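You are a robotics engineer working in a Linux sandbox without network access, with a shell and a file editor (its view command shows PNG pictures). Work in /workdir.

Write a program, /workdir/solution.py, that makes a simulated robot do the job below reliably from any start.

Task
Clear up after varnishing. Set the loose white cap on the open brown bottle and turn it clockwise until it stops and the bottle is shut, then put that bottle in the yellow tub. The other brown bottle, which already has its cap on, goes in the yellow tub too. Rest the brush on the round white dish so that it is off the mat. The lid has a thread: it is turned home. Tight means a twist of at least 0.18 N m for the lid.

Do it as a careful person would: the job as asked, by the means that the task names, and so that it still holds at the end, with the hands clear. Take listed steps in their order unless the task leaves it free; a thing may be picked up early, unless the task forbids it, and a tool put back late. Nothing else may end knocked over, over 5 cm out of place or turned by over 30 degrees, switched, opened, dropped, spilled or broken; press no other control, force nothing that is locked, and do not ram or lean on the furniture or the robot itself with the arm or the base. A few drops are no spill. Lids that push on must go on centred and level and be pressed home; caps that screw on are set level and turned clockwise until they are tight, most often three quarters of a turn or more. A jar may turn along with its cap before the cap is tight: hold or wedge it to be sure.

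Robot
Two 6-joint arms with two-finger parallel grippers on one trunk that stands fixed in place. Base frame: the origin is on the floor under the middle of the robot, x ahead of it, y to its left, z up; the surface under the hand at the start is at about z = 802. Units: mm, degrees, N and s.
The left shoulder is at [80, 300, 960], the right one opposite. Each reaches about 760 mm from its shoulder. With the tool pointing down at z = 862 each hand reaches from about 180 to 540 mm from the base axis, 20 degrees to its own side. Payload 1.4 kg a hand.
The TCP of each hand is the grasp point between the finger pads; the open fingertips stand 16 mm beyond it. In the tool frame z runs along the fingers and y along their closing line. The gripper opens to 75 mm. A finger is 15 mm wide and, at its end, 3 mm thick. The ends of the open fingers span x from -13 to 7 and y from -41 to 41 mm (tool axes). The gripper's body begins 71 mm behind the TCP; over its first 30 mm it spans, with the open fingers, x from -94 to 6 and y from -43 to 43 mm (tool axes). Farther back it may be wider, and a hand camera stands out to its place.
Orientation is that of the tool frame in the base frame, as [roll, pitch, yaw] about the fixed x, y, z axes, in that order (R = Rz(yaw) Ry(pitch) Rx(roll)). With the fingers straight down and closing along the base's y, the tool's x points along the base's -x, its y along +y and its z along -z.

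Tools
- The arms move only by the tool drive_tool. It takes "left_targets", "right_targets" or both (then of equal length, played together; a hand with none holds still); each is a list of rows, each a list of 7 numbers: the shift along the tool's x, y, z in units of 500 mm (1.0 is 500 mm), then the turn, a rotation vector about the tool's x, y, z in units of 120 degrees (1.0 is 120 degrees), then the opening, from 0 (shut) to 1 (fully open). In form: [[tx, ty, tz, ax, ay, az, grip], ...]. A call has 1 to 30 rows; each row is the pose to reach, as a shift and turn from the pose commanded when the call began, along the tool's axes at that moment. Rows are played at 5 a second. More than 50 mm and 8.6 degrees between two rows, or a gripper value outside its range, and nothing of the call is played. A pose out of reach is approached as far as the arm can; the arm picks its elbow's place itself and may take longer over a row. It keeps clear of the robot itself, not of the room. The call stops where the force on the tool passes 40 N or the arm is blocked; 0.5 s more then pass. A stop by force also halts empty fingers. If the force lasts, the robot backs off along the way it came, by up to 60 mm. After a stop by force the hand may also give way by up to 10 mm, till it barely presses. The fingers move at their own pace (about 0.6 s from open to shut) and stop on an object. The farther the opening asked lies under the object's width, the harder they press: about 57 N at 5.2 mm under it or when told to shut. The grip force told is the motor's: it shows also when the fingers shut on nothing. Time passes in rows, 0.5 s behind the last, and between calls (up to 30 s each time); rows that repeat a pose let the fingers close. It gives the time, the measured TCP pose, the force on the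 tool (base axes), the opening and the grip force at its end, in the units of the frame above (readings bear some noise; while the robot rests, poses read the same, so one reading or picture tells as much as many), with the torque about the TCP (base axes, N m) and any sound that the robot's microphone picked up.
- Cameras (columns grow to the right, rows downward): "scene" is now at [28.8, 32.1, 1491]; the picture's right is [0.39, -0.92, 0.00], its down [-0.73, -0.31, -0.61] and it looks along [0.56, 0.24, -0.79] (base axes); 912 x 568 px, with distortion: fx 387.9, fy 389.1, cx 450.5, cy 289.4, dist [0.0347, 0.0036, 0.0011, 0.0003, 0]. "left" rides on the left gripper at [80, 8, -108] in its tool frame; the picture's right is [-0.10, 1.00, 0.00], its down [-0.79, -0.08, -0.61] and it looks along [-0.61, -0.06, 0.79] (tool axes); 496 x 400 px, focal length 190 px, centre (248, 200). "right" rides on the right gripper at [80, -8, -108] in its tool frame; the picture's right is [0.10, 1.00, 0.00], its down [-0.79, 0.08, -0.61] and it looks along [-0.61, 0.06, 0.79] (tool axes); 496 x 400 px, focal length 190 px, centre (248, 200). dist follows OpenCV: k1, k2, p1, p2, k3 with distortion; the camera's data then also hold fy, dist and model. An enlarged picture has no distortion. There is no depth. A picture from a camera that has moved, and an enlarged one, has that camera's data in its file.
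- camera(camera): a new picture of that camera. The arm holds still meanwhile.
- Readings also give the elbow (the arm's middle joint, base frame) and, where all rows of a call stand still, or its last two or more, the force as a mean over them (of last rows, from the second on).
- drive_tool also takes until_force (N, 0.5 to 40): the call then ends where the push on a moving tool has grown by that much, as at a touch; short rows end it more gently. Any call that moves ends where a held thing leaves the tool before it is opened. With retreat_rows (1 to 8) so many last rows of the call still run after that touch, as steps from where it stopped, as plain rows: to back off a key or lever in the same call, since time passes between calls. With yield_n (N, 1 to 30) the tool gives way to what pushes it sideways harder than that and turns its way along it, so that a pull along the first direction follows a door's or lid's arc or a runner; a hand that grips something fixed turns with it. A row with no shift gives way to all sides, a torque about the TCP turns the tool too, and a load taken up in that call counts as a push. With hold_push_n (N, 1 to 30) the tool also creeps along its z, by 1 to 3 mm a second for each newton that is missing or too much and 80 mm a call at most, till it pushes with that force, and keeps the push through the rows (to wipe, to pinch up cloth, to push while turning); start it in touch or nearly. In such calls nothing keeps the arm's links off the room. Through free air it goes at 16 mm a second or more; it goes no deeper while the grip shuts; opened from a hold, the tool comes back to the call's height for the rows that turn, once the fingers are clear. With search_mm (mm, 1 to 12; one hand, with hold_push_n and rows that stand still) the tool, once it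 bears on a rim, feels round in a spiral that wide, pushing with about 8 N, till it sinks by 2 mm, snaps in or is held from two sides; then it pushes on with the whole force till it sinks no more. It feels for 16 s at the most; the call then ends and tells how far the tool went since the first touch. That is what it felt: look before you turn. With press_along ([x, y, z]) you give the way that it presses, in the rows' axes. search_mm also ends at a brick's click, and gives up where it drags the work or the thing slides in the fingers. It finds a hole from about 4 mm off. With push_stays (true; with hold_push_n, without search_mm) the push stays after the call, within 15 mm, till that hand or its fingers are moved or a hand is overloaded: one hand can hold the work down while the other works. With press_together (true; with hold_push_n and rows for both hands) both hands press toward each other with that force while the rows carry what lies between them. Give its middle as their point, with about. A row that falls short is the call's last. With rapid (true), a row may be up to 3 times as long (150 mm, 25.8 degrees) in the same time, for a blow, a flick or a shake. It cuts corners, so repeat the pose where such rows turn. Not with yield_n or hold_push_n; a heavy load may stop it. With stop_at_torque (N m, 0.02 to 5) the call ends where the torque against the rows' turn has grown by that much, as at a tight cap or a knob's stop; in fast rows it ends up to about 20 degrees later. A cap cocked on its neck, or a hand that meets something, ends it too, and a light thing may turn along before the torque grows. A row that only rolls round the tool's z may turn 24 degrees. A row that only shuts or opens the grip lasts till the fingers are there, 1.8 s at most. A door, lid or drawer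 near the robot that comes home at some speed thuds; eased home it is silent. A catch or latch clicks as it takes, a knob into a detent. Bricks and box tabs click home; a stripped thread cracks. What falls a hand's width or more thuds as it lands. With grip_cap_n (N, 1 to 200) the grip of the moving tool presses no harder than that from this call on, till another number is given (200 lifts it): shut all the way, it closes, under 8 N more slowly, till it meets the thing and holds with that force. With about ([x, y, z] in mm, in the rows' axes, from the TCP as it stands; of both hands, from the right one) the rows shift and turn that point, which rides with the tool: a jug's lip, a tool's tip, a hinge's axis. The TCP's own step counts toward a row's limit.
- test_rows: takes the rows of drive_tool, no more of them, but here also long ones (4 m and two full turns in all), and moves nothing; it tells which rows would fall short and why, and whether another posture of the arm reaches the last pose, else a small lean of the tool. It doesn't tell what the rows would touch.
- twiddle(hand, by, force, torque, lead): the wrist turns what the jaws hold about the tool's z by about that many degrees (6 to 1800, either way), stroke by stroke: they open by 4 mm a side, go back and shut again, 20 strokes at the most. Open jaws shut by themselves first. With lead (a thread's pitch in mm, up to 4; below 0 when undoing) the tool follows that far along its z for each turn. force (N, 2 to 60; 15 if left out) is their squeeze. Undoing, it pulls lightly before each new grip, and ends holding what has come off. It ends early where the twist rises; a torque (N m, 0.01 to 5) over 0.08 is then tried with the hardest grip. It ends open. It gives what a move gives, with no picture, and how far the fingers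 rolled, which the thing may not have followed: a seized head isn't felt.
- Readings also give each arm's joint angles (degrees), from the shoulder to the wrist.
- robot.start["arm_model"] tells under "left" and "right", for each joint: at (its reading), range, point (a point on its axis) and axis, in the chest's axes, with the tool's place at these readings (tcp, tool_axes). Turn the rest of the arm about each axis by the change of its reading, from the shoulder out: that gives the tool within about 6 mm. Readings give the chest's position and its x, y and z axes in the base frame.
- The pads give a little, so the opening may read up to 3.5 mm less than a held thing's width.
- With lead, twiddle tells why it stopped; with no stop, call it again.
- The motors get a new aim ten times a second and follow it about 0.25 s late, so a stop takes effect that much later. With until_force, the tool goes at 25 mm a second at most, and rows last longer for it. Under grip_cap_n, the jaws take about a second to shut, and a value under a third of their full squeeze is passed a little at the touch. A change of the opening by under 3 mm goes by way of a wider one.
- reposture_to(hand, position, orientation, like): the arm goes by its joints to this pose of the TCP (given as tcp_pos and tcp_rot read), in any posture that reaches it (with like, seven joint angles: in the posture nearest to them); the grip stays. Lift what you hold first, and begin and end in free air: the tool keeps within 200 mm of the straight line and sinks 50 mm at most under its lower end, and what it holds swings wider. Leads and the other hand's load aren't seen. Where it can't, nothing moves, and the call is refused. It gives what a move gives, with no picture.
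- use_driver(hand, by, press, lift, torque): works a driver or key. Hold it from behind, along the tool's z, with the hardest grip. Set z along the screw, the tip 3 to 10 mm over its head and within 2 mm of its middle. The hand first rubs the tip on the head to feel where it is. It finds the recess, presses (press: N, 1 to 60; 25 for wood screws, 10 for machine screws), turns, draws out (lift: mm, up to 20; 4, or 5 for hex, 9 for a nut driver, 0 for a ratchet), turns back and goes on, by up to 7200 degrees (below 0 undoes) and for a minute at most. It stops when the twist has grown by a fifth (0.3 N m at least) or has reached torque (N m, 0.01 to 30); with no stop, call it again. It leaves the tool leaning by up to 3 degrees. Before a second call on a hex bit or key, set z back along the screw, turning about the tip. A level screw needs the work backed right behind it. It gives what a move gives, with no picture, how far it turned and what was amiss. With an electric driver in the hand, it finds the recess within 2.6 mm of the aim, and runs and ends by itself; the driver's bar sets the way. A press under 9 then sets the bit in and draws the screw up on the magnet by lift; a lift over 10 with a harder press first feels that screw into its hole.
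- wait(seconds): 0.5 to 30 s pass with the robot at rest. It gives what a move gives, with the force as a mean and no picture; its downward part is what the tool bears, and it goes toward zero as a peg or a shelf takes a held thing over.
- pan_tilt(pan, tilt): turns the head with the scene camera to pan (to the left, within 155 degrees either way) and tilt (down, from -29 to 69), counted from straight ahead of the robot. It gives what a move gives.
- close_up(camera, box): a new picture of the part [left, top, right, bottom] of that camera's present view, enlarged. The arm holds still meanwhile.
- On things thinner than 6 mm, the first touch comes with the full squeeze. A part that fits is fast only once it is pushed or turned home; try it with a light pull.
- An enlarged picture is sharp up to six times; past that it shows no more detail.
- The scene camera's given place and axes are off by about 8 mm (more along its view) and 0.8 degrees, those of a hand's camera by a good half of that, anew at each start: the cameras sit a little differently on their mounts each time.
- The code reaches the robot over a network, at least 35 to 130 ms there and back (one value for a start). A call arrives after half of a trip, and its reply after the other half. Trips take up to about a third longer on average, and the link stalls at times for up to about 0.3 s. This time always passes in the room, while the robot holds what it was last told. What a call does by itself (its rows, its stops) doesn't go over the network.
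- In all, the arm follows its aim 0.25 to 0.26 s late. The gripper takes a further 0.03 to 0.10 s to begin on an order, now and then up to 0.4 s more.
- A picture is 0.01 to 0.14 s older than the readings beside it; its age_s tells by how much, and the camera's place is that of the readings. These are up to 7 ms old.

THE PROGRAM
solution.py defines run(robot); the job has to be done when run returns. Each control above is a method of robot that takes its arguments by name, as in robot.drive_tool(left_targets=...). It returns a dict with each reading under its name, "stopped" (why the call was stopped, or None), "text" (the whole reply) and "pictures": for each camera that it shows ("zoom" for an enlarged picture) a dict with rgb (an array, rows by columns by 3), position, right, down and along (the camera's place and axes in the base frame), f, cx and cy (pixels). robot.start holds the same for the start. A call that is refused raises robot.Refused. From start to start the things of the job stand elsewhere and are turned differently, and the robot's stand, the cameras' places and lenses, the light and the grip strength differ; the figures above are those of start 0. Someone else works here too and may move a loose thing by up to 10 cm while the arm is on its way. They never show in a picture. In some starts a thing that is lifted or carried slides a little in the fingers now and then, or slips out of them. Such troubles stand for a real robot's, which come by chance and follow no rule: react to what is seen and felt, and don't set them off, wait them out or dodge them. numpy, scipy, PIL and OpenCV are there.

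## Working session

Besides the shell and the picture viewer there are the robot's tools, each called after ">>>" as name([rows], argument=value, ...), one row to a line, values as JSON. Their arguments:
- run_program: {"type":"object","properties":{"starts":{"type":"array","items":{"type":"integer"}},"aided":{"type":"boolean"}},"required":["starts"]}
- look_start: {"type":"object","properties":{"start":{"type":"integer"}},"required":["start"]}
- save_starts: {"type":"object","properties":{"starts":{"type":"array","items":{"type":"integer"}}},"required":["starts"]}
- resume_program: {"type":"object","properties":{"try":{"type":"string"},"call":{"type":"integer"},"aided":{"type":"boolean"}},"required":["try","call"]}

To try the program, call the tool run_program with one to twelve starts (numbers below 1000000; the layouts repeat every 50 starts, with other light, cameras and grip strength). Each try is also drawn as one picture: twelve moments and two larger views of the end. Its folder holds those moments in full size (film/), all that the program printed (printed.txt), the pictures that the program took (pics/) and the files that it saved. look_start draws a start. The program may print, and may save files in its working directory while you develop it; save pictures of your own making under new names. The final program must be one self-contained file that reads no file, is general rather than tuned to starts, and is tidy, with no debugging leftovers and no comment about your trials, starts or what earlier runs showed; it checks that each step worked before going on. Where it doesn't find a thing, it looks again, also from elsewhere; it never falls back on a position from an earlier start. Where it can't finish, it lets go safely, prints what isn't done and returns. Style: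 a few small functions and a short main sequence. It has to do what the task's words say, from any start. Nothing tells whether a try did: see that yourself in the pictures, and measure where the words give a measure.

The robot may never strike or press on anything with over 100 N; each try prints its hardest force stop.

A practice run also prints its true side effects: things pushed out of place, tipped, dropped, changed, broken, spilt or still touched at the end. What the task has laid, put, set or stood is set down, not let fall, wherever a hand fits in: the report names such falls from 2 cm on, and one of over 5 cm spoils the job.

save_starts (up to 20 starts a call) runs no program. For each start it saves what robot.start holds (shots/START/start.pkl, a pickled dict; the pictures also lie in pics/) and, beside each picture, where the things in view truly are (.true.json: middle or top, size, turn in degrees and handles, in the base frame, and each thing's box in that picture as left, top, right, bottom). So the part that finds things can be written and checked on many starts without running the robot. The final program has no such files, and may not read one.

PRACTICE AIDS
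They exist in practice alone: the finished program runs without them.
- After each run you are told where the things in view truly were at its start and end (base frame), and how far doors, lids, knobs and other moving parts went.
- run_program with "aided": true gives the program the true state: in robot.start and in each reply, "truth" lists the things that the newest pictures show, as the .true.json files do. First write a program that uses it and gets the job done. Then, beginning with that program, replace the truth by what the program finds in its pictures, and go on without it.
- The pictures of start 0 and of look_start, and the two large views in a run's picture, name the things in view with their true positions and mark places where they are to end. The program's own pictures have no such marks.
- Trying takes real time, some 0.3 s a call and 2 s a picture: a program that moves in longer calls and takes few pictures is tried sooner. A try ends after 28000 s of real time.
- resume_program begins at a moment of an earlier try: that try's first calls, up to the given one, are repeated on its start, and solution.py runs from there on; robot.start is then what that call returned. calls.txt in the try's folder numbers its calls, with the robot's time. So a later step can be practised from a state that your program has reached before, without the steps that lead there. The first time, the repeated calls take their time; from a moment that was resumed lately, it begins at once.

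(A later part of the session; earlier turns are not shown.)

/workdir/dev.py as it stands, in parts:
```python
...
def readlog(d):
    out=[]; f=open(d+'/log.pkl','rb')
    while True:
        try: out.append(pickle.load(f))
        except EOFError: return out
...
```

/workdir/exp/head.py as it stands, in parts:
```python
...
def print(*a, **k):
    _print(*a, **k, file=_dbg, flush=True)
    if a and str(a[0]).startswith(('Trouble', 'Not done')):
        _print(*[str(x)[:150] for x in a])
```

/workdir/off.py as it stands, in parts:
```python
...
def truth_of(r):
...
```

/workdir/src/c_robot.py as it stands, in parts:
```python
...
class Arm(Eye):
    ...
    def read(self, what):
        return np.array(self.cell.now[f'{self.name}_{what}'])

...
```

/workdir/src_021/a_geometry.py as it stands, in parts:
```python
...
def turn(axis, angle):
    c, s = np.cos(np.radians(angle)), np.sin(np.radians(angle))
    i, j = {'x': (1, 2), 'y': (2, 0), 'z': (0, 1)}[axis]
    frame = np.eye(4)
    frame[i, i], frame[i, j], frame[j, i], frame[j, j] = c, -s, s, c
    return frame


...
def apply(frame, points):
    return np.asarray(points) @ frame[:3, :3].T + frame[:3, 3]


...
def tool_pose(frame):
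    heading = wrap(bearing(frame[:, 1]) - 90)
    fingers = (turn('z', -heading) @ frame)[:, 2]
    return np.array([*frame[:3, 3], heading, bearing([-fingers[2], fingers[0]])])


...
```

```bash
cd /workdir && cat scan.py; cat dbg.sh; cat off.py; ls t*.py | tr '\n' ' '
```

```text
exec(open('off.py').read())
def scan(d):
    L=dev.readlog(d); last={}
    for i in range(len(L)-1):
        n,name,kw,r,_=L[i]; tag=L[i+1][4]
        T=[t for t in r.get('truth',[]) if 'size' in t]
        if not T or not tag: continue
        cur={}
        for t in T:
            k={'varnish bottle':'open' if t['size'][2]>70 else 'shut','yellow parts tub':'tub','glue brush':'brush','glue dish':'dish'}.get(t['name'])
            if k: cur[k]=t
        lids=[t for t in T if t['name']=='lid']
        if 'shut' in cur or 'shut' in last:
            sh=np.array((cur.get('shut') or last['shut'][0])['centre'])
            lids=[t for t in lids if not 28<norm(np.array(t['centre'])-sh)<35]
        if len(lids)==1: cur['cap']=lids[0]
        for k,t in cur.items():
            c=np.array(t['centre'])
            hands={s:(fr,r.get(s+'_finger_gap')) for s,(fr,ld) in tag['arms'].items()}
            s=min(hands,key=lambda s:norm(hands[s][0][:3,3]-c)); loc=apply(inv(hands[s][0]),c)
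            ld=tag['arms'][s][1]
            if k in last:
                t0,loc0,s0,n0=last[k]; mv=norm(c-t0['centre'])
                if mv>4 and norm(loc-loc0)>5 and (ld is None or norm(loc)>70):
                    print(f"  {n0}->{n} t{r.get('clock')} {name} {k} moved {mv:.0f} {t0['centre']}->{t['centre']} yaw {t0['yaw']}->{t['yaw']} tilt {t['tilt']}; {s0} hand was {norm(loc0):.0f} off, now {s} {norm(loc):.0f} off at {hands[s][0][:3,3].round()} {r.get('stopped') or ''}")
                elif ld is not None and norm(loc)<70 and s==s0 and mv>3 and norm(loc-loc0)>2.8:
                    print(f"  {n0}->{n} t{r.get('clock')} {k} SLID in {s} {loc0.round(1)} -> {loc.round(1)} tilt {t0['tilt']}->{t['tilt']} moved {mv:.0f} {r.get('stopped') or ''}")
            last[k]=(t,loc,s,n)
if __name__=='__main__':
    for d in sys.argv[1:]:
        print(d); scan(d)
#!/bin/bash
# dbg.sh RUN [from to] : compact debug log
grep -v '^left_\|^right_\|^chest\|^head\|^stops\|^right joints\|^left joints\|^stopped' runs/$1/dbg.txt | grep -v "${4:-credit}" | sed -n "${2:-1},${3:-200}p" | cut -c1-200
import glob
for f in sorted(glob.glob('/workdir/src/*.py')): exec(open(f).read())
import dev,time,pickle,sys
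np.set_printoptions(precision=2,suppress=True,linewidth=220)
NM={'tub':'tub','open':'open bottle','shut':'other bottle','dish':'dish','brush':'brush','cap':'cap'}
class Fake:
    def __init__(s,start): s.start=start
def draw(view,items,scale=1):
    im=np.clip(view.image[...,::-1]*60,0,255).astype(np.uint8).copy()
    if scale!=1: im=cv2.resize(im,None,fx=scale,fy=scale)
    S=lambda p:np.round(((p+.5)*scale-.5)*16).astype(np.int32)
    for name,frame in items:
        for _,_,px in outlines(view,name,frame): cv2.polylines(im,[S(px)],True,(0,255,0),1,cv2.LINE_AA,4)
        for e in find_edges(view,name,frame,1.5)[0]: cv2.circle(im,tuple(S(e[5:])),24,(0,0,255),-1,cv2.LINE_AA,4)
    return im
def masks(view):
    return (np.dstack([view.masks['white'],view.masks['white']*.8+view.masks['yellow'],view.masks['brown']+view.masks['yellow']]).clip(0,1)*255).astype(np.uint8)
class Plain:
    def true_frame(s,g): return g
class Replay:
    """Gives a run's logged replies in order."""
    class Refused(Exception): pass
    def __init__(s,d,n=0):
        s.L=dev.readlog(d); s.pm=dev.picmap(d); s.start=s.L[n][3]; s.n=n; s.tag=None
    def __getattr__(s,name):
        def f(**kw):
            s.n+=1; n,nm,k,r,tag=s.L[s.n]
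            if nm!=name: raise SystemExit(f'replay left at call {n}: {name} instead of {nm}')
            r=dict(r)
            if r['pictures']: r['pictures']={c:dev.loadpic(s.pm[n]) for c in r['pictures']}
            return r
        return f
def at_call(d,L,pm,n):
    """cell as it was at call n (with that call's reply) and the call's picture as a View"""
    _,name,kw,r,tag=L[n]
    now=next(L[k][3] for k in range(n,-1,-1) if 'head pan, tilt' in L[k][3])
    cell=Cell(Fake(now)); cell.belief.mean=tag['mean']; cell.belief.slots=tag['slots']; cell.things=dict(tag['things'])
    for a in cell.arms: a.load=tag['arms'][a.name][1]
    view=None
    if r['pictures']:
        eye={'scene':cell.head,'right':cell.arms[0],'left':cell.arms[1]}[kw['camera']]
        view=View(dev.loadpic(pm[n]),eye)
    return cell,view
def truth_of(r):
    cur={}
    T=[t for t in r.get('truth',[]) if 'size' in t]
    for t in T:
        k={'varnish bottle':'open' if t['size'][2]>70 else 'shut','yellow parts tub':'tub','glue brush':'brush','glue dish':'dish'}.get(t['name'])
        if k: cur[k]=t
    lids=[t for t in T if t['name']=='lid']
    if 'shut' in cur: lids=[t for t in lids if not 28<norm(np.array(t['centre'])-cur['shut']['centre'])<35]
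    else: lids=[t for t in lids if abs(t['centre'][2]-867)>.5]
    if len(lids)==1: cur['cap']=lids[0]
    return cur
t1.py t10.py t11.py t12.py t13.py t14.py t15.py t16.py t17.py t18.py t19.py t2.py t20.py t21.py t22.py t23.py t24.py t25.py t26.py t27.py t28.py t29.py t3.py t30.py t31.py t32.py t33.py t34.py t35.py t36.py t37.py t38.py t39.py t4.py t40.py t41.py t42.py t43.py t44.py t45.py t46.py t47.py t48.py t49.py t5.py t50.py t51.py t52.py t53.py t54.py t6.py t7.py t8.py t9.py 
```

```bash
cd /workdir && grep -n -E "at cap|lifted|load|aim|settled|hook|pressed|turned|hanging|STATE" runs/024_start23/dbg.txt | cut -c1-230 | head -40; python3 - <<'E'
import dev
L=dev.readlog('runs/024_start23')
for n,name,kw,r,tag in L[68:70]:
    print(n,name,[t for t in r.get('truth',[]) if t['name'] in('lid','varnish bottle')])
E
```

```text
31:STATE stock0 after call 47
36:   settled 0 [ 0.39  0.39  2.15  0.23 -0.05]
37:at cap     t104.4 pose [ 541.44 -257.88  818.42    0.23   19.95] lag [ 0.04  0.07 -0.01 -0.06  0.01  0.03] F [-0.3 -0.6  0.7] M [0.01 0.   0.  ] gap 50.0  
38:lifted     t108.9 pose [ 540.8  -258.87  916.22    0.1    19.55] lag [-0.15 -0.91 -0.58  0.33 -0.25 -0.03] F [-0.9  0.  -2.2] M [-0.06 -0.05  0.02] gap 24.4  
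43:STATE over after call 64
44:   load cap (array([ 0.64,  0.22,  1.52, -1.14,  0.72, -0.02]), np.float64(0.8958333333333334))
46:   aim: bottle [ 0.96 -1.54  0.39]
47:   settled 0 [-0.09 -0.64 -0.73 -0.17 -0.06]
48:   hook (0, 0) [13.09 -5.64  1.07]
49:   load cap (array([ 0.07,  0.17, -0.31, -0.04, -0.25, -0.  ]), np.float64(0.9068728393264275))
51:   aim: bottle [-0.24  0.86  0.07]
52:   settled 1 [ 0.38 -0.35 -0.71 -0.15 -0.01]
53:   hook (0, 0) [10.7  -6.79  0.08]
54:   load cap (array([-0.59, -0.09,  0.75,  0.34,  0.43,  0.01]), np.float64(0.867133198204288))
56:   aim: bottle [12.34 15.87  0.64]
57:   settled 1 [ 0.46 -0.24 -1.21  0.02 -0.14]
58:   hook (2.5, 0) [ 3.41 -2.8  -3.67]
59:pressed    t177.9 pose [366.28 -98.4  889.27  74.91  20.68] lag [-0.19  1.92  0.95  1.14  0.1  -0.63] F [-4.4 -1.1  6.8] M [-0.06  0.04 -0.1 ] gap 24.4  
60:turned     t188.4 pose [364.2  -99.3  889.09 -14.33  21.01] lag [ 0.38  2.    0.76  0.85 -0.84  1.1 ] F [-0.5 -2.6  6.5] M [0.02 0.01 0.09] gap 24.4  
61:hanging    t192.5 pose [ 364.34 -100.75  922.99  -14.63   21.11] lag [-0.29 -0.97 -0.34  0.03 -0.48 -0.23] F [ 0.5  0.2 -2.1] M [-0.05 -0.04  0.03] gap 24.4  
62:STATE hanging after call 97
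63:   load capped bottle (array([ 0.29,  0.52, -0.84,  0.49, -0.6 , -0.  ]), np.float64(0.8837209302325582))
64:   settled 2 [-0.58  0.1  -0.88 -0.05 -0.4 ]
65:   settled 0 [-1.    1.02 -0.12 -0.34 -0.05]
67:STATE both after call 111
69:   settled 0 [-0.07  0.79  0.76  0.14  0.06]
71:   settled 0 [-0.39  0.17  1.22 -0.26 -0.34]
73:   settled 9 [-0.46 -0.68 -0.87 -0.26 -0.1 ]
79:   settled 3 [-0.81  0.08 -1.79  0.01 -0.23]
92:STATE stock1 after call 188
97:   settled 0 [-0.09  0.74 -0.19  0.15 -0.08]
99:lifted     t362.1 pose [414.93 -17.46 968.75  75.11  57.52] lag [-0.03 -0.88 -0.58  0.19 -0.07  0.06] F [ 0.8 -0.6 -2.5] M [ 0.02 -0.02  0.03] gap 24.3  
105:   settled 2 [-0.47 -0.29 -0.13  0.08 -0.15]
118:STATE stock2 after call 223
131:   settled 1 [-2.11 -0.68  3.38 -0.05  0.01]
167:STATE stock3 after call 259
178:   settled 1 [-3.48  0.45  1.79  0.12 -0.32]
180:lifted     t473.3 pose [341.69 162.04 914.65 -83.71  36.76] lag [ 0.03 -0.82 -0.65  0.22 -0.35 -0.07] F [-0.3  0.9 -2.6] M [-0.09 -0.06 -0.07] gap 37.1  
187:   settled 5 [-0.89  0.15 -1.78 -0.02 -0.14]
200:STATE stock4 after call 311
68 drive_tool [{'name': 'varnish bottle', 'centre': [347.0, -121.0, 839.0], 'size': [40.0, 40.0, 76.0], 'yaw': -7.0, 'tilt': 0, 'foot_top_z': [801.0, 877.0]}, {'name': 'varnish bottle', 'centre': [417.0, -20.0, 835.0], 'size': [40.0, 40.0, 68.0], 'yaw': -90.0, 'tilt': 0, 'foot_top_z': [801.0, 869.0]}, {'name': 'lid', 'centre': [346.0, -129.0, 892.0], 'size': [26.0, 26.0, 11.0], 'yaw': -15.0, 'tilt': 20, 'foot_top_z': [882.0, 901.0]}, {'name': 'lid', 'centre': [417.0, -20.0, 867.0], 'size': [26.0, 26.0, 11.0], 'yaw': -90.0, 'tilt': 0, 'foot_top_z': [862.0, 873.0]}]
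69 drive_tool [{'name': 'varnish bottle', 'centre': [347.0, -121.0, 840.0], 'size': [40.0, 40.0, 76.0], 'yaw': -7.0, 'tilt': 0, 'foot_top_z': [801.0, 878.0]}, {'name': 'varnish bottle', 'centre': [417.0, -20.0, 835.0], 'size': [40.0, 40.0, 68.0], 'yaw': -90.0, 'tilt': 0, 'foot_top_z': [801.0, 869.0]}, {'name': 'lid', 'centre': [346.0, -129.0, 881.0], 'size': [26.0, 26.0, 11.0], 'yaw': -15.0, 'tilt': 20, 'foot_top_z': [872.0, 891.0]}, {'name': 'lid', 'centre': [417.0, -20.0, 867.0], 'size': [26.0, 26.0, 11.0], 'yaw': -90.0, 'tilt': 0, 'foot_top_z': [862.0, 873.0]}]
```

```bash
cd /workdir && cat > t55.py <<'E'
exec(open('off.py').read())
def hooks(d,verbose):
    L=dev.readlog(d)
    for i,(n,name,kw,r,tag) in enumerate(L[:-1]):
        tag=L[i+1][4]
        if not tag or name!='drive_tool': continue
        for s,(fr,ld) in tag['arms'].items():
            if ld and ld[0]=='cap' and 'open bottle' in tag['things']:
                T=truth_of(r)
                if 'cap' not in T or 'open' not in T: continue
                c=np.array(T['cap']['centre']); b=np.array(T['open']['centre'])
                if norm(c-b)>60: continue
                pose=tool_pose(fr); R=turn('z',-pose[3])
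                capb=apply(fr@ld[1],[0,0,5.5]); bb=apply(tag['things']['open bottle'],[0,0,38])
                print(f"{n:4d} rows {len(kw[s+'_targets']):2d} true rel {apply(R,c-b)} believed {apply(R,capb-bb)} cap tilt {T['cap']['tilt']} bottle tilt {T['open']['tilt']} b {b} head {pose[3]:.0f} tilt {pose[4]:.0f} F {apply(R,r[s+'_wrist_force'])}")
for d in sys.argv[1:]:
    print(d); hooks(d,True)
E
python3 t55.py runs/024_start23 runs/024_start27 runs/024_start15 runs/024_start22
```

```text
runs/024_start23
  62 rows  4 true rel [ 0.46  2.19 59.  ] believed [-1.2   1.56 58.72] cap tilt 1 bottle tilt 0 b [ 347. -121.  839.] head 75 tilt 20 F [-0.44  0.09  1.6 ]
  65 rows  5 true rel [ 1.42  2.45 55.  ] believed [-1.7   0.83 54.04] cap tilt 1 bottle tilt 0 b [ 347. -121.  839.] head 75 tilt 20 F [-0.42  0.41  0.9 ]
  68 rows 15 true rel [-7.99 -1.06 53.  ] believed [-8.32 -0.5  54.36] cap tilt 20 bottle tilt 0 b [ 347. -121.  839.] head 75 tilt 40 F [ 2.43 -2.98  1.1 ]
  69 rows  6 true rel [-7.99 -1.06 41.  ] believed [-8.2  -0.18 43.69] cap tilt 20 bottle tilt 0 b [ 347. -121.  840.] head 75 tilt 41 F [ 0.5  -1.11  1.5 ]
  70 rows  9 true rel [-4.12 -0.01 41.  ] believed [ 2.46  0.95 44.73] cap tilt 21 bottle tilt 7 b [ 349. -116.  841.] head 76 tilt 41 F [-2.41  3.    0.3 ]
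  71 rows 26 true rel [ 1.22 -0.72 42.  ] believed [10.65 -1.42 45.72] cap tilt 3 bottle tilt 13 b [ 351. -112.  842.] head 75 tilt 23 F [-2.31  0.13  3.8 ]
  72 rows 15 true rel [ 4.62 -1.91 41.  ] believed [12.76 -5.59 44.56] cap tilt 4 bottle tilt 16 b [ 353. -112.  842.] head 76 tilt 23 F [ 2.18 -2.43  6.2 ]
  73 rows  8 true rel [ 1.69  1.47 53.  ] believed [ 1.03  1.24 54.31] cap tilt 0 bottle tilt 0 b [ 348. -122.  839.] head 76 tilt 21 F [-0.27 -0.17 -3.2 ]
  76 rows 14 true rel [-6.31  0.43 54.  ] believed [-8.29 -0.25 54.97] cap tilt 20 bottle tilt 0 b [ 348. -122.  839.] head 75 tilt 40 F [ 1.91 -2.19  0.8 ]
  77 rows  6 true rel [-7.28  0.17 41.  ] believed [-8.8  -0.11 42.85] cap tilt 20 bottle tilt 0 b [ 348. -122.  840.] head 75 tilt 40 F [-0.71  0.74  2.2 ]
  78 rows  1 true rel [-6.31  0.42 42.  ] believed [-7.79 -0.58 43.72] cap tilt 20 bottle tilt 0 b [ 348. -122.  839.] head 75 tilt 40 F [ 1.67 -1.63 -2.4 ]
  79 rows  9 true rel [-1.94 -0.49 41.  ] believed [ 1.43  1.17 44.01] cap tilt 20 bottle tilt 6 b [ 348. -118.  841.] head 76 tilt 41 F [-2.87  2.78  0.6 ]
  80 rows 26 true rel [ 3.16 -0.21 42.  ] believed [ 9.42 -1.76 44.65] cap tilt 2 bottle tilt 11 b [ 351. -115.  841.] head 75 tilt 22 F [-2.96  2.22  2.3 ]
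  81 rows 12 true rel [ 4.63 -1.88 41.  ] believed [10.46 -6.65 43.57] cap tilt 3 bottle tilt 12 b [ 353. -115.  841.] head 75 tilt 23 F [ 2.89 -1.93  5.7 ]
  82 rows  8 true rel [-16.8   9.1  55. ] believed [ 0.04  0.76 54.99] cap tilt 0 bottle tilt 0 b [ 360. -106.  839.] head 76 tilt 20 F [ 0.41  0.   -2.7 ]
  85 rows 14 true rel [-4.38  0.92 53.  ] believed [-6.19 -0.29 54.86] cap tilt 20 bottle tilt 0 b [ 360. -106.  839.] head 75 tilt 40 F [ 2.06 -2.35  0.7 ]
  86 rows  6 true rel [-4.12 -0.05 42.  ] believed [-6.06 -0.49 42.96] cap tilt 20 bottle tilt 0 b [ 360. -106.  839.] head 75 tilt 41 F [1.06 0.69 2.4 ]
  87 rows  1 true rel [-2.9  -0.75 41.  ] believed [-5.19 -0.56 43.2 ] cap tilt 20 bottle tilt 0 b [ 360. -106.  840.] head 75 tilt 41 F [ 1.33 -1.93  0.  ]
  88 rows  9 true rel [ 0.97  0.25 40.  ] believed [ 3.53  0.62 43.57] cap tilt 21 bottle tilt 5 b [ 361. -103.  841.] head 76 tilt 41 F [-2.48  2.05  0.4 ]
  89 rows 26 true rel [ 4.38 -0.9  39.  ] believed [ 7.22 -1.23 41.47] cap tilt 1 bottle tilt 6 b [ 362. -102.  841.] head 75 tilt 21 F [-1.69  0.89  1.  ]
runs/024_start27
  64 rows  4 true rel [ 0.44  2.19 59.  ] believed [-0.25  0.59 58.12] cap tilt 1 bottle tilt 0 b [337. -92. 839.] head 75 tilt 20 F [-0.95 -1.09  1.6 ]
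  67 rows  4 true rel [ 0.7   1.23 56.  ] believed [-0.37 -0.91 55.6 ] cap tilt 1 bottle tilt 0 b [337. -92. 839.] head 75 tilt 20 F [ 2.14 -1.38  0.4 ]
  70 rows 14 true rel [-7.72 -2.08 54.  ] believed [-8.07 -1.04 55.31] cap tilt 20 bottle tilt 0 b [337. -92. 839.] head 75 tilt 41 F [ 1.74 -2.22  0.  ]
  71 rows  6 true rel [-8.24 -0.15 42.  ] believed [-9.04  1.21 42.88] cap tilt 20 bottle tilt 0 b [337. -92. 839.] head 75 tilt 41 F [0.28 0.49 1.9 ]
  72 rows  1 true rel [-8.24 -0.14 41.  ] believed [-7.89 -0.28 43.19] cap tilt 20 bottle tilt 1 b [338. -92. 840.] head 75 tilt 41 F [ 1.52 -2.18 -0.6 ]
  73 rows 10 true rel [-3.16  0.21 41.  ] believed [ 1.53  1.11 44.36] cap tilt 20 bottle tilt 7 b [339. -88. 841.] head 75 tilt 41 F [-2.59  1.6   0.6 ]
  74 rows 26 true rel [ 1.23 -0.7  43.  ] believed [ 8.74 -1.57 44.73] cap tilt 2 bottle tilt 11 b [341. -85. 841.] head 75 tilt 23 F [-1.55  2.27  2.2 ]
  75 rows 13 true rel [ 4.65 -1.85 42.  ] believed [10.47 -4.62 43.76] cap tilt 3 bottle tilt 13 b [342. -85. 841.] head 75 tilt 23 F [1.55 0.01 5.6 ]
  76 rows  8 true rel [ 0.97  0.26 54.  ] believed [ 0.29  0.28 54.97] cap tilt 0 bottle tilt 0 b [338. -93. 839.] head 75 tilt 21 F [-0.61 -0.06 -2.9 ]
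  79 rows 14 true rel [-6.31  0.41 54.  ] believed [-7.69 -0.16 55.06] cap tilt 20 bottle tilt 0 b [338. -93. 839.] head 75 tilt 40 F [ 1.64 -3.08 -2.  ]
  80 rows  6 true rel [-6.31  0.37 42.  ] believed [-8.32 -0.26 42.63] cap tilt 20 bottle tilt 0 b [338. -93. 839.] head 75 tilt 40 F [-0.59  0.26  1.7 ]
  81 rows  1 true rel [-6.31  0.38 42.  ] believed [-7.81  0.22 43.24] cap tilt 20 bottle tilt 0 b [338. -93. 839.] head 75 tilt 41 F [ 0.71 -1.88 -0.5 ]
  82 rows  9 true rel [-3.16  0.21 41.  ] believed [ 1.17  1.16 44.07] cap tilt 20 bottle tilt 6 b [339. -88. 841.] head 75 tilt 41 F [-2.2  1.7  0.3]
  83 rows 26 true rel [ 3.41 -1.16 43.  ] believed [ 8.98 -2.54 44.68] cap tilt 2 bottle tilt 11 b [341. -86. 841.] head 75 tilt 22 F [-2.76  2.57  2.5 ]
  84 rows 13 true rel [ 6.83 -2.33 41.  ] believed [12.83 -6.28 43.75] cap tilt 3 bottle tilt 15 b [343. -84. 842.] head 75 tilt 23 F [ 3.02 -0.85  5.  ]
  85 rows  8 true rel [ 1.93  0.51 55.  ] believed [ 0.03  0.18 55.36] cap tilt 0 bottle tilt 0 b [338. -93. 839.] head 75 tilt 21 F [-0.35 -0.61 -1.5 ]
  88 rows 14 true rel [-5.35  0.62 53.  ] believed [-6.41 -0.13 54.37] cap tilt 20 bottle tilt 0 b [338. -93. 839.] head 75 tilt 40 F [ 2.07 -1.51 -0.7 ]
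  89 rows  6 true rel [-4.12 -0.05 41.  ] believed [-5.12  0.69 42.93] cap tilt 20 bottle tilt 1 b [338. -93. 840.] head 75 tilt 40 F [-1.32  1.1   0.9 ]
  90 rows  8 true rel [-0.97 -0.26 41.  ] believed [ 3.26  0.12 43.99] cap tilt 20 bottle tilt 6 b [340. -89. 841.] head 75 tilt 40 F [-2.85  2.13  0.3 ]
  91 rows 26 true rel [ 0.96  0.26 39.  ] believed [ 6.08 -0.19 39.45] cap tilt 1 bottle tilt 0 b [340. -87. 840.] head 75 tilt 21 F [-3.41  1.87 -0.1 ]
runs/024_start15
  67 rows  4 true rel [-2.37  2.09 55.  ] believed [-3.07  0.81 52.68] cap tilt 1 bottle tilt 0 b [ 452. -131.  839.] head 60 tilt 44 F [-0.02  1.03  1.1 ]
  70 rows 15 true rel [-8.06 -0.05 52.  ] believed [-8.68  0.   52.53] cap tilt 20 bottle tilt 0 b [ 452. -131.  839.] head 60 tilt 64 F [-0.75  0.49  1.9 ]
  71 rows  4 true rel [-7.56 -0.92 42.  ] believed [-8.39 -0.28 42.47] cap tilt 20 bottle tilt 0 b [ 452. -131.  839.] head 60 tilt 64 F [-0.46  0.2   3.1 ]
  72 rows  1 true rel [-7.05 -1.8  43.  ] believed [-7.67 -1.55 43.72] cap tilt 20 bottle tilt 0 b [ 452. -131.  839.] head 60 tilt 65 F [0.04 0.72 0.  ]
  73 rows  1 true rel [-7.05 -1.8  43.  ] believed [-8.14 -1.93 43.72] cap tilt 20 bottle tilt 0 b [ 452. -131.  839.] head 60 tilt 65 F [ 0.66 -1.93  0.4 ]
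  74 rows  1 true rel [-7.56 -0.9  44.  ] believed [-7.74 -0.69 43.84] cap tilt 20 bottle tilt 0 b [ 452. -131.  839.] head 60 tilt 65 F [0.37 0.56 0.9 ]
  75 rows  8 true rel [-2.61 -1.48 42.  ] believed [ 1.32  0.01 43.91] cap tilt 20 bottle tilt 5 b [ 454. -128.  841.] head 61 tilt 65 F [-3.39  1.53  1.8 ]
  76 rows 15 true rel [ 0.99 -1.74 42.  ] believed [ 3.63  0.14 42.76] cap tilt 12 bottle tilt 3 b [ 453. -129.  840.] head 60 tilt 56 F [-1.66  1.7   0.7 ]
  77 rows 15 true rel [-0.87 -0.5  39.  ] believed [ 4.89  0.34 39.28] cap tilt 1 bottle tilt 1 b [ 456. -127.  840.] head 60 tilt 45 F [-3.41  3.35  1.1 ]
runs/024_start22
  63 rows  4 true rel [-2.71  2.38 59.  ] believed [-1.91  1.5  57.26] cap tilt 1 bottle tilt 0 b [405. -76. 839.] head 75 tilt 19 F [-1.21  1.02  0.1 ]
  66 rows  5 true rel [-1.49  1.67 56.  ] believed [-1.54  0.09 55.03] cap tilt 1 bottle tilt 0 b [405. -76. 839.] head 75 tilt 20 F [-1.23  0.7   1.8 ]
  69 rows 14 true rel [-7.28  0.13 53.  ] believed [-8.15 -0.22 54.96] cap tilt 19 bottle tilt 0 b [405. -76. 839.] head 75 tilt 39 F [ 3.45 -3.63  0.4 ]
  70 rows  6 true rel [-7.28  0.13 43.  ] believed [-8.12 -0.26 44.24] cap tilt 19 bottle tilt 0 b [405. -76. 839.] head 75 tilt 39 F [-0.76  0.52  1.8 ]
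  71 rows 12 true rel [-0.97 -0.25 40.  ] believed [ 0.57  1.21 42.6 ] cap tilt 19 bottle tilt 1 b [405. -75. 840.] head 75 tilt 39 F [-3.74  2.43  0.1 ]
  72 rows 26 true rel [ 0.97  0.26 39.  ] believed [ 5.7   0.45 39.63] cap tilt 1 bottle tilt 1 b [407. -71. 840.] head 75 tilt 20 F [-4.24  2.7  -0.9 ]
```

```bash
cd /workdir && cat > t56.py <<'E'
exec(open('off.py').read())
def hooks(d):
    L=dev.readlog(d); rows=[]
    for i,(n,name,kw,r,tag) in enumerate(L[:-1]):
        tag=L[i+1][4]
        if not tag or name!='drive_tool': continue
        for s,(fr,ld) in tag['arms'].items():
            if ld and ld[0]=='cap' and 'open bottle' in tag['things']:
                T=truth_of(r)
                if 'cap' not in T or 'open' not in T or s+'_targets' not in kw: continue
                c=np.array(T['cap']['centre']); b=np.array(T['open']['centre'])
                if norm(c-b)>65: continue
                pose=tool_pose(fr); R=turn('z',-pose[3])
                capb=apply(fr@ld[1],[0,0,5.5]); bb=apply(tag['things']['open bottle'],[0,0,38])
                rows.append(dict(n=n,k=len(kw[s+'_targets']),t=apply(R,c-b),cz=c[2]-839,bel=apply(R,capb-bb),ct=T['cap']['tilt'],bt=T['open']['tilt'],pose=pose,F=r[s+'_wrist_force'][2],rad=norm(pose[:2]-(60,-300 if s=='right' else 300))))
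    i=0
    while i<len(rows):
        if rows[i]['ct']>15 and rows[i]['bel'][2]>49:
            a=rows[i]; j=i+1
            while j<len(rows) and rows[j]['bel'][0]<-3 and rows[j]['ct']>15: j+=1
            if j>=len(rows): break
            e=rows[j-1]; sl=rows[j]; k=j
            while k+1<len(rows) and rows[k+1]['bel'][2]<49: k+=1
            print(f"{d[5:]:12s} {a['n']:3d} head {a['pose'][3]:4.0f} tilt {a['pose'][4]-20:3.0f} rad {a['rad']:.0f} | high err {a['t']-a['bel']} | low true z {e['cz']:.0f} xy {e['t'][:2].round(1)} bel {e['bel'].round(1)} F {e['F']:.1f} | slid z {sl['cz']:.0f} bel {sl['bel'].round(1)} bt {sl['bt']} | max bt {max(x['bt'] for x in rows[j:k+1])} end bel z {rows[k]['bel'][2]:.1f}")
            i=k+1
        else: i+=1
for d in sys.argv[1:]: hooks(d)
E
python3 t56.py runs/020_start* runs/021_start* runs/024_start*
```

```text
020_start1    84 head   75 tilt  44 rad 524 | high err [ 2.67  1.83 -0.42] | low true z 45 xy [-4.7  1.8] bel [-7.4  0.8 44.6] F 1.9 | slid z 43 bel [ 0.8  1.9 42.8] bt 3 | max bt 3 end bel z 39.7
020_start2    69 head   75 tilt  30 rad 422 | high err [ 0.24 -0.64 -2.38] | low true z 43 xy [-8.  -1.1] bel [-8.4 -0.3 44.2] F 1.6 | slid z 42 bel [ 0.7  2.4 43.1] bt 1 | max bt 1 end bel z 39.5
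020_start24   81 head   15 tilt  21 rad 332 | high err [-1.49  0.54  0.96] | low true z 44 xy [-9.2  0.4] bel [-7.9  0.3 43.8] F -2.0 | slid z 42 bel [-1.6  0.7 41.2] bt 0 | max bt 1 end bel z 38.4
020_start32   73 head   15 tilt  45 rad 455 | high err [ 1.07  0.39 -1.41] | low true z 43 xy [-7.   0.8] bel [-8.1 -0.1 43.5] F 2.0 | slid z 42 bel [ 0.5  2.  42.6] bt 2 | max bt 2 end bel z 39.3
020_start39   72 head   30 tilt  44 rad 518 | high err [ 2.23  3.55 -0.95] | low true z 44 xy [-6.6  2.6] bel [-7.9 -0.8 44.2] F 2.3 | slid z 43 bel [ 0.6  0.4 43.2] bt 2 | max bt 2 end bel z 39.5
020_start4    70 head   90 tilt  45 rad 512 | high err [ 2.02 -0.01 -1.98] | low true z 44 xy [-7. -2.] bel [-7.3 -0.5 45. ] F 1.3 | slid z 45 bel [ 1.7  0.9 46.4] bt 5 | max bt 5 end bel z 39.8
020_start5    75 head   60 tilt  10 rad 315 | high err [ 0.57  0.07 -1.84] | low true z 42 xy [-7.6 -0.9] bel [-7.5 -0.  43.9] F 2.5 | slid z 43 bel [ 2.1 -0.4 44.7] bt 7 | max bt 8 end bel z 44.0
020_start5    83 head   60 tilt  10 rad 316 | high err [ 0.34  0.01 -1.2 ] | low true z 43 xy [-6.7 -0.4] bel [-7.2 -0.8 44.1] F -0.5 | slid z 43 bel [ 0.9  1.3 44.3] bt 5 | max bt 5 end bel z 39.0
020_start6    84 head   60 tilt  36 rad 479 | high err [-2.29  0.49 -0.65] | low true z 44 xy [-10.8   0.7] bel [-8.7  0.4 44.2] F 2.3 | slid z 44 bel [ 0.7  1.9 43.9] bt 0 | max bt 1 end bel z 37.9
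020_start7    99 head   75 tilt  37 rad 444 | high err [ 1.25  0.26 -2.67] | low true z 42 xy [-7.3  0.1] bel [-8.   0.3 43.8] F 1.4 | slid z 44 bel [ 0.1  0.9 45.3] bt 1 | max bt 1 end bel z 39.8
020_start8    68 head   75 tilt  29 rad 448 | high err [ 1.56 -0.05 -1.84] | low true z 43 xy [-6.8 -1.8] bel [-7.9 -0.5 44.4] F 2.7 | slid z 42 bel [ 1.3  0.5 43.5] bt 2 | max bt 2 end bel z 39.8
020_start9    68 head   60 tilt  30 rad 399 | high err [ 0.92  1.42 -1.18] | low true z 43 xy [-6.3  1. ] bel [-7.2  0.1 43.7] F -0.8 | slid z 42 bel [ 0.5  0.5 43.2] bt 1 | max bt 1 end bel z 39.5
021_start10   81 head   60 tilt   9 rad 386 | high err [ 0.79 -0.37 -1.8 ] | low true z 44 xy [-8.1 -0.1] bel [-7.1  0.9 44. ] F 2.5 | slid z 42 bel [ 0.7  1.4 42.9] bt 1 | max bt 1 end bel z 39.1
021_start11   73 head   45 tilt  37 rad 388 | high err [ 0.74  1.3  -1.84] | low true z 42 xy [-7.8  0.7] bel [-7.3  1.  44.2] F -0.9 | slid z 43 bel [ 1.3  0.1 44.3] bt 6 | max bt 6 end bel z 39.4
021_start12   70 head   60 tilt  30 rad 468 | high err [ 1.21 -0.12 -2.48] | low true z 42 xy [-7.6 -0.9] bel [-7.  -0.2 44. ] F 1.1 | slid z 43 bel [ 0.9  1.2 44.6] bt 7 | max bt 13 end bel z 44.2
021_start12   79 head   60 tilt  30 rad 468 | high err [ 2.44  1.17 -1.14] | low true z 44 xy [-5.5  1.5] bel [-8.6  0.4 44.5] F -0.5 | slid z 42 bel [-0.7  2.3 42.1] bt 2 | max bt 2 end bel z 38.2
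021_start13   70 head   75 tilt  44 rad 445 | high err [ 1.36  0.91 -1.39] | low true z 43 xy [-6.6  1.4] bel [-8.1  0.5 43.8] F -0.5 | slid z 42 bel [ 1.   2.  42.6] bt 2 | max bt 2 end bel z 39.7
021_start14  108 head   16 tilt  31 rad 408 | high err [ 0.39  2.21 -0.46] | low true z 45 xy [-6.3 -0.3] bel [-6.8  0.1 44.8] F -1.5 | slid z 42 bel [-1.7  1.1 42.1] bt 0 | max bt 2 end bel z 39.4
021_start15  115 head   65 tilt  51 rad 431 | high err [ 3.12  1.93 -0.4 ] | low true z 46 xy [-5.4 -0.3] bel [-6.9 -1.4 45.7] F 2.5 | slid z 43 bel [ 0.6 -0.3 42.7] bt 4 | max bt 8 end bel z 41.7
021_start17   69 head   31 tilt  20 rad 334 | high err [-0.87  0.65 -2.15] | low true z 42 xy [-8.1  0.2] bel [-7.7 -0.2 43.7] F 2.0 | slid z 42 bel [ 1.  -0.1 43.2] bt 1 | max bt 2 end bel z 38.5
021_start20   80 head    0 tilt  31 rad 432 | high err [-1.32  1.46  1.  ] | low true z 44 xy [-10.    1.1] bel [-8.2 -0.1 43.3] F -2.1 | slid z 42 bel [-1.   1.  41.6] bt 1 | max bt 1 end bel z 38.6
021_start24   77 head   15 tilt  21 rad 331 | high err [-2.66  0.11  1.18] | low true z 46 xy [-11.1   1. ] bel [-8.   0.5 44.3] F -1.2 | slid z 42 bel [-1.5  1.7 40.9] bt 0 | max bt 0 end bel z 37.7
021_start26   82 head   15 tilt  31 rad 431 | high err [-2.06 -0.41  0.28] | low true z 46 xy [-9.5 -0.5] bel [-7.4 -0.  44.8] F -0.4 | slid z 44 bel [ 0.5  1.4 43.1] bt 0 | max bt 2 end bel z 37.8
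021_start3    68 head   60 tilt  37 rad 454 | high err [ 1.91  3.39 -1.57] | low true z 44 xy [-5.9  2.4] bel [-6.7  0.8 44.8] F 2.8 | slid z 45 bel [ 1.2 -1.3 45.4] bt 6 | max bt 6 end bel z 40.2
021_start39   81 head   30 tilt  44 rad 515 | high err [ 0.57  1.41 -1.6 ] | low true z 43 xy [-7.9  2.2] bel [-8.4  0.3 43.8] F 2.5 | slid z 44 bel [ 1.8  0.1 44.2] bt 2 | max bt 2 end bel z 39.1
024_start14   84 head   16 tilt  37 rad 407 | high err [ 0.34  2.09 -1.08] | low true z 43 xy [-7.  1.] bel [-7.8  0.7 43.7] F -2.1 | slid z 41 bel [ 0.4  0.7 41.5] bt 2 | max bt 4 end bel z 40.5
024_start15   70 head   60 tilt  44 rad 422 | high err [ 0.62 -0.06 -0.53] | low true z 44 xy [-7.6 -0.9] bel [-7.7 -0.7 43.8] F 0.9 | slid z 44 bel [ 1.3  0.  43.9] bt 5 | max bt 5 end bel z 39.3
024_start16   71 head   75 tilt  44 rad 462 | high err [ 3.17  0.81 -2.  ] | low true z 42 xy [-4.1 -0.1] bel [-7.8 -1.1 44.3] F 2.7 | slid z 42 bel [ 0.6  0.9 43.8] bt 3 | max bt 3 end bel z 40.8
024_start18   73 head   89 tilt  29 rad 459 | high err [ 2.17  1.6  -2.35] | low true z 43 xy [-6.   0.9] bel [-8.1 -0.2 44.2] F 1.8 | slid z 41 bel [-0.1  1.6 42.9] bt 1 | max bt 1 end bel z 39.3
024_start19   68 head   75 tilt  37 rad 448 | high err [ 0.64  0.22 -1.94] | low true z 42 xy [-8.2 -0.1] bel [-7.4  0.6 43.7] F 1.7 | slid z 41 bel [ 0.4  2.6 42.6] bt 1 | max bt 1 end bel z 39.8
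024_start21   73 head   46 tilt   9 rad 337 | high err [-1.   -0.37 -1.26] | low true z 43 xy [-9.9 -1.4] bel [-8.  -0.8 44. ] F -1.8 | slid z 42 bel [ 0.4  1.9 42.6] bt 0 | max bt 1 end bel z 38.3
024_start22   69 head   75 tilt  19 rad 399 | high err [ 0.87  0.35 -1.96] | low true z 43 xy [-7.3  0.1] bel [-8.1 -0.3 44.2] F 1.8 | slid z 41 bel [ 0.6  1.2 42.6] bt 1 | max bt 1 end bel z 39.6
024_start23   68 head   75 tilt  20 rad 334 | high err [ 0.33 -0.56 -1.36] | low true z 42 xy [-8.  -1.1] bel [-8.2 -0.2 43.7] F 1.5 | slid z 43 bel [ 2.5  0.9 44.7] bt 7 | max bt 16 end bel z 44.6
024_start23   76 head   75 tilt  20 rad 334 | high err [ 1.98  0.68 -0.97] | low true z 42 xy [-6.3  0.4] bel [-7.8 -0.6 43.7] F -2.4 | slid z 43 bel [ 1.4  1.2 44. ] bt 6 | max bt 12 end bel z 43.6
024_start23   85 head   75 tilt  20 rad 354 | high err [ 1.82  1.21 -1.86] | low true z 42 xy [-2.9 -0.8] bel [-5.2 -0.6 43.2] F 0.0 | slid z 42 bel [ 3.5  0.6 43.6] bt 5 | max bt 6 end bel z 41.5
024_start25   71 head   75 tilt  31 rad 388 | high err [ 0.09 -0.32 -0.87] | low true z 43 xy [-9.2 -0.4] bel [-7.8  1.  43.5] F -0.3 | slid z 42 bel [ 0.4  2.5 41.9] bt 1 | max bt 1 end bel z 39.2
024_start27   70 head   75 tilt  21 rad 344 | high err [ 0.35 -1.04 -1.31] | low true z 42 xy [-8.2 -0.1] bel [-7.9 -0.3 43.2] F -0.6 | slid z 43 bel [ 1.5  1.1 44.4] bt 7 | max bt 13 end bel z 43.8
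024_start27   79 head   75 tilt  20 rad 344 | high err [ 1.38  0.56 -1.06] | low true z 42 xy [-6.3  0.4] bel [-7.8  0.2 43.2] F -0.5 | slid z 43 bel [ 1.2  1.2 44.1] bt 6 | max bt 15 end bel z 43.8
024_start27   88 head   75 tilt  20 rad 345 | high err [ 1.07  0.75 -1.37] | low true z 42 xy [-4.1 -0.1] bel [-5.1  0.7 42.9] F 0.9 | slid z 43 bel [ 3.3  0.1 44. ] bt 6 | max bt 6 end bel z 39.4
024_start28   71 head   45 tilt  19 rad 358 | high err [-1.63  1.06 -0.13] | low true z 44 xy [-9.9  1.5] bel [-8.3  0.2 43.4] F 0.4 | slid z 42 bel [ 0.2  1.5 41.9] bt 0 | max bt 1 end bel z 38.1
024_start39   72 head   30 tilt  44 rad 516 | high err [ 0.66  0.78 -1.5 ] | low true z 44 xy [-6.7  0.4] bel [-7.9 -0.1 44.4] F -0.8 | slid z 42 bel [ 0.1  0.7 42.4] bt 1 | max bt 1 end bel z 39.3
```

```bash
cd /workdir && sed -n 118,182p runs/024_start23/dbg.txt | grep -v "^left_\|^right_\|credit" | cut -c1-230; python3 - <<'E'
exec(open('off.py').read())
L=dev.readlog('runs/024_start23')
for i in list(range(236,251))+list(range(276,285)):
    n,name,kw,r,tag=L[i]; tag=L[i+1][4]
    fr=tag['arms']['left'][0]; T=truth_of(r).get('brush')
    print(n,name,len(kw.get('left_targets',[])),tool_pose(fr),r.get('left_wrist_force'),r.get('left_finger_gap'),T and (T['centre'],T['yaw'],T['tilt']))
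E
```

```text
STATE stock2 after call 223
   left sees brush at [357.05 131.11 798.68] was [356.44 142.67 801.03]
   left sees brush at [355.72 129.86 798.98] was [357.05 131.11 798.68]
   low: left sees brush at [361.21 120.17 799.72] was [355.72 129.86 798.98]
   low: scene sees brush at [357.4  142.22 798.97] was [355.72 129.86 798.98]
   left sees brush at [356.19 131.51 798.43] was [355.72 129.86 798.98]
   settled 1 [-2.11 -0.68  3.38 -0.05  0.01]
at brush   t421.6 pose [352.28 155.67 820.   -85.58  37.11] lag [-0.07  0.1  -0.02 -0.   -0.08  0.07] F [0.6 0.6 1.3] M [ 0.07 -0.1   0.01] gap 61.9  
Trouble: the left arm did not get there: stopped in row 10 (left hand): the held thing left the tool; the commanded pose is now the measured one
   at call 249 clock: 425.8
left joints allow a turn about the tool's z of: [50.0, -200.0]
chest position: [0.0, 0.1, 960.0]
chest axes: [[1.0, 0.0, 0.0], [0.0, 1.0, 0.0], [0.0, 0.0, 1.0]]
head pan, tilt: [0.0, 55.9]
stopped in row 10 (left hand): the held thing left the tool; the commanded pose is now the measured one
   stock tub moved 0.0 [ 648.28 -130.22  800.8 ]
   stock dish moved 0.0 [612.48 235.54 801.  ]
   stock other bottle moved 0.0 [645.23 -94.64 804.8 ]
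   stock brush moved 0.0 [351.56 147.83 801.01]
   stock capped bottle moved 0.0 [ 635.87 -168.85  804.8 ]
   unseen []
STATE stock3 after call 259
   left sees brush at [352.03 136.26 798.91] was [351.56 147.83 801.01]
   left sees brush at [350.65 134.34 798.13] was [352.03 136.26 798.91]
   low: left sees brush at [357.14 126.12 799.89] was [350.65 134.34 798.13]
   low: scene sees brush at [352.73 146.88 798.11] was [350.65 134.34 798.13]
   left sees brush at [350.47 137.97 800.13] was [350.65 134.34 798.13]
   settled 1 [-3.48  0.45  1.79  0.12 -0.32]
at brush   t468.9 pose [343.89 162.68 820.12 -83.44  36.78] lag [ 0.02  0.06  0.05 -0.15 -0.13 -0.01] F [-0.3 -0.5  1.5] M [ 0.04 -0.12  0.06] gap 62.0  
lifted     t473.3 pose [341.69 162.04 914.65 -83.71  36.76] lag [ 0.03 -0.82 -0.65  0.22 -0.35 -0.07] F [-0.3  0.9 -2.6] M [-0.09 -0.06 -0.07] gap 37.1  
   left sees dish at [612.43 240.13 800.84] was [612.48 235.54 801.  ]
236 camera 0 [354.2  154.19 837.73 -86.42  36.72] None None ([356.0, 142.0, 808.0], 94.0, 0)
237 close_up 0 [354.2  154.19 837.73 -86.42  36.72] None None ([356.0, 142.0, 808.0], 94.0, 0)
238 camera 0 [354.2  154.19 837.73 -86.42  36.72] None None ([356.0, 142.0, 808.0], 94.0, 0)
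239 close_up 0 [354.2  154.19 837.73 -86.42  36.72] None None ([356.0, 142.0, 808.0], 94.0, 0)
240 drive_tool 9 [352.48 153.1  914.96 -86.52  36.6 ] [1.8, 0.7, -2.4] 62.2 ([356.0, 142.0, 808.0], 94.0, 0)
241 drive_tool 3 [354.71 154.42 916.69 -86.18  36.91] [0.4, -1.1, 0.5] 62.2 ([356.0, 142.0, 808.0], 94.0, 0)
242 camera 0 [354.71 154.42 916.69 -86.18  36.91] None None ([356.0, 142.0, 808.0], 94.0, 0)
243 close_up 0 [354.71 154.42 916.69 -86.18  36.91] None None ([356.0, 142.0, 808.0], 94.0, 0)
244 drive_tool 9 [352.67 156.73 837.45 -85.56  36.8 ] [-0.4, -1.1, 2.3] 62.2 ([356.0, 142.0, 808.0], 94.0, 0)
245 drive_tool 8 [352.67 156.86 819.51 -85.54  36.91] [-2.8, 0.0, 6.5] 62.0 ([356.0, 142.0, 808.0], 94.0, 0)
246 drive_tool 1 [352.19 155.57 819.5  -85.68  37.01] [-0.5, 2.1, 9.2] 61.8 ([356.0, 142.0, 808.0], 94.0, 0)
247 drive_tool 4 [352.28 155.67 820.   -85.58  37.11] [0.6, 0.6, 1.3] 61.9 ([356.0, 142.0, 808.0], 94.0, 0)
248 drive_tool 2 [352.87 155.68 820.18 -85.46  37.11] [2.1, -0.8, 0.4] 37.1 ([354.0, 141.0, 808.0], 95.0, 0)
249 drive_tool 10 [353.61 155.57 913.08 -85.57  37.31] [0.6, 0.1, 1.1] 0.0 ([351.0, 147.0, 808.0], 95.0, 0)
250 drive_tool 2 [353.71 155.87 912.99 -85.53  37.31] [-1.2, -0.3, 0.5] 30.1 ([351.0, 147.0, 808.0], 95.0, 0)
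276 camera 0 [346.38 160.02 911.87 -84.56  36.57] None None ([351.0, 147.0, 808.0], 95.0, 0)
277 close_up 0 [346.38 160.02 911.87 -84.56  36.57] None None ([351.0, 147.0, 808.0], 95.0, 0)
278 drive_tool 9 [345.25 163.45 836.92 -83.27  36.67] [-0.3, -0.7, 1.7] 62.1 ([351.0, 147.0, 808.0], 95.0, 0)
279 drive_tool 8 [344.48 163.87 819.82 -83.34  36.68] [-2.0, 0.1, 6.6] 62.1 ([351.0, 147.0, 808.0], 95.0, 0)
280 drive_tool 1 [344.18 163.08 819.61 -83.38  36.68] [-0.2, 1.6, 8.5] 61.7 ([351.0, 147.0, 808.0], 95.0, 0)
281 drive_tool 4 [343.89 162.68 820.12 -83.44  36.78] [-0.3, -0.5, 1.5] 62.0 ([351.0, 147.0, 808.0], 95.0, 0)
282 drive_tool 2 [344.28 163.27 820.02 -83.44  36.78] [-1.2, 0.7, 1.0] 37.1 ([346.0, 146.0, 808.0], 96.0, 0)
283 drive_tool 10 [341.69 162.04 914.65 -83.71  36.76] [-0.3, 0.9, -2.6] 37.1 ([344.0, 145.0, 901.0], 96.0, 0)
284 drive_tool 24 [598.79 234.3  911.64  -0.34  36.22] [-6.5, 1.4, -1.0] 37.1 ([617.0, 225.0, 900.0], 179.0, 0)
```

```bash
cd /workdir && cat t43.py; python3 t43.py 024_start23 brush 224 244
```

```text
exec(open('off.py').read())
# t43 RUN name a b : draw every picture between calls a..b with the believed thing
d='runs/'+sys.argv[1]; name=sys.argv[2]; L=dev.readlog(d); pm=dev.picmap(d)
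ims=[]
for n in range(int(sys.argv[3]),int(sys.argv[4])+1):
    nm,kw=L[n][1:3]
    if nm in('camera','close_up'):
        cell,view=at_call(d,L,pm,n)
        after=L[n+1][4]['things'].get(name)
        print(n,nm,kw,None if after is None else after[:3,3])
        im=draw(view,[(name,after)] if after is not None else [])
        im=cv2.resize(im,(496,400)) if im.shape[0]==400 else np.pad(cv2.resize(im,(496,309)),((0,91),(0,0),(0,0)))
        cv2.putText(im,str(n),(5,20),0,.7,(0,255,255),2); ims.append(im)
ims+=[ims[0]*0]*(-len(ims)%3)
cv2.imwrite('v/a.png',np.vstack([np.hstack(ims[i:i+3]) for i in range(0,len(ims),3)]))
227 camera {'camera': 'left'} [356.44 142.67 801.03]
228 close_up {'camera': 'left', 'box': [191, 83, 292, 164]} [357.05 131.11 798.68]
231 camera {'camera': 'left'} [357.05 131.11 798.68]
232 close_up {'camera': 'left', 'box': [180, 70, 293, 161]} [357.05 131.11 798.68]
233 close_up {'camera': 'left', 'box': [180, 70, 293, 161]} [357.05 131.11 798.68]
234 close_up {'camera': 'left', 'box': [164, 38, 316, 160]} [355.72 129.86 798.98]
236 camera {'camera': 'left'} [355.72 129.86 798.98]
237 close_up {'camera': 'left', 'box': [207, 151, 290, 217]} [355.72 129.86 798.98]
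238 camera {'camera': 'scene'} [355.72 129.86 798.98]
239 close_up {'camera': 'scene', 'box': [323, 314, 475, 409]} [355.72 129.86 798.98]
242 camera {'camera': 'left'} [355.72 129.86 798.98]
243 close_up {'camera': 'left', 'box': [179, 63, 297, 158]} [356.19 131.51 798.43]
```

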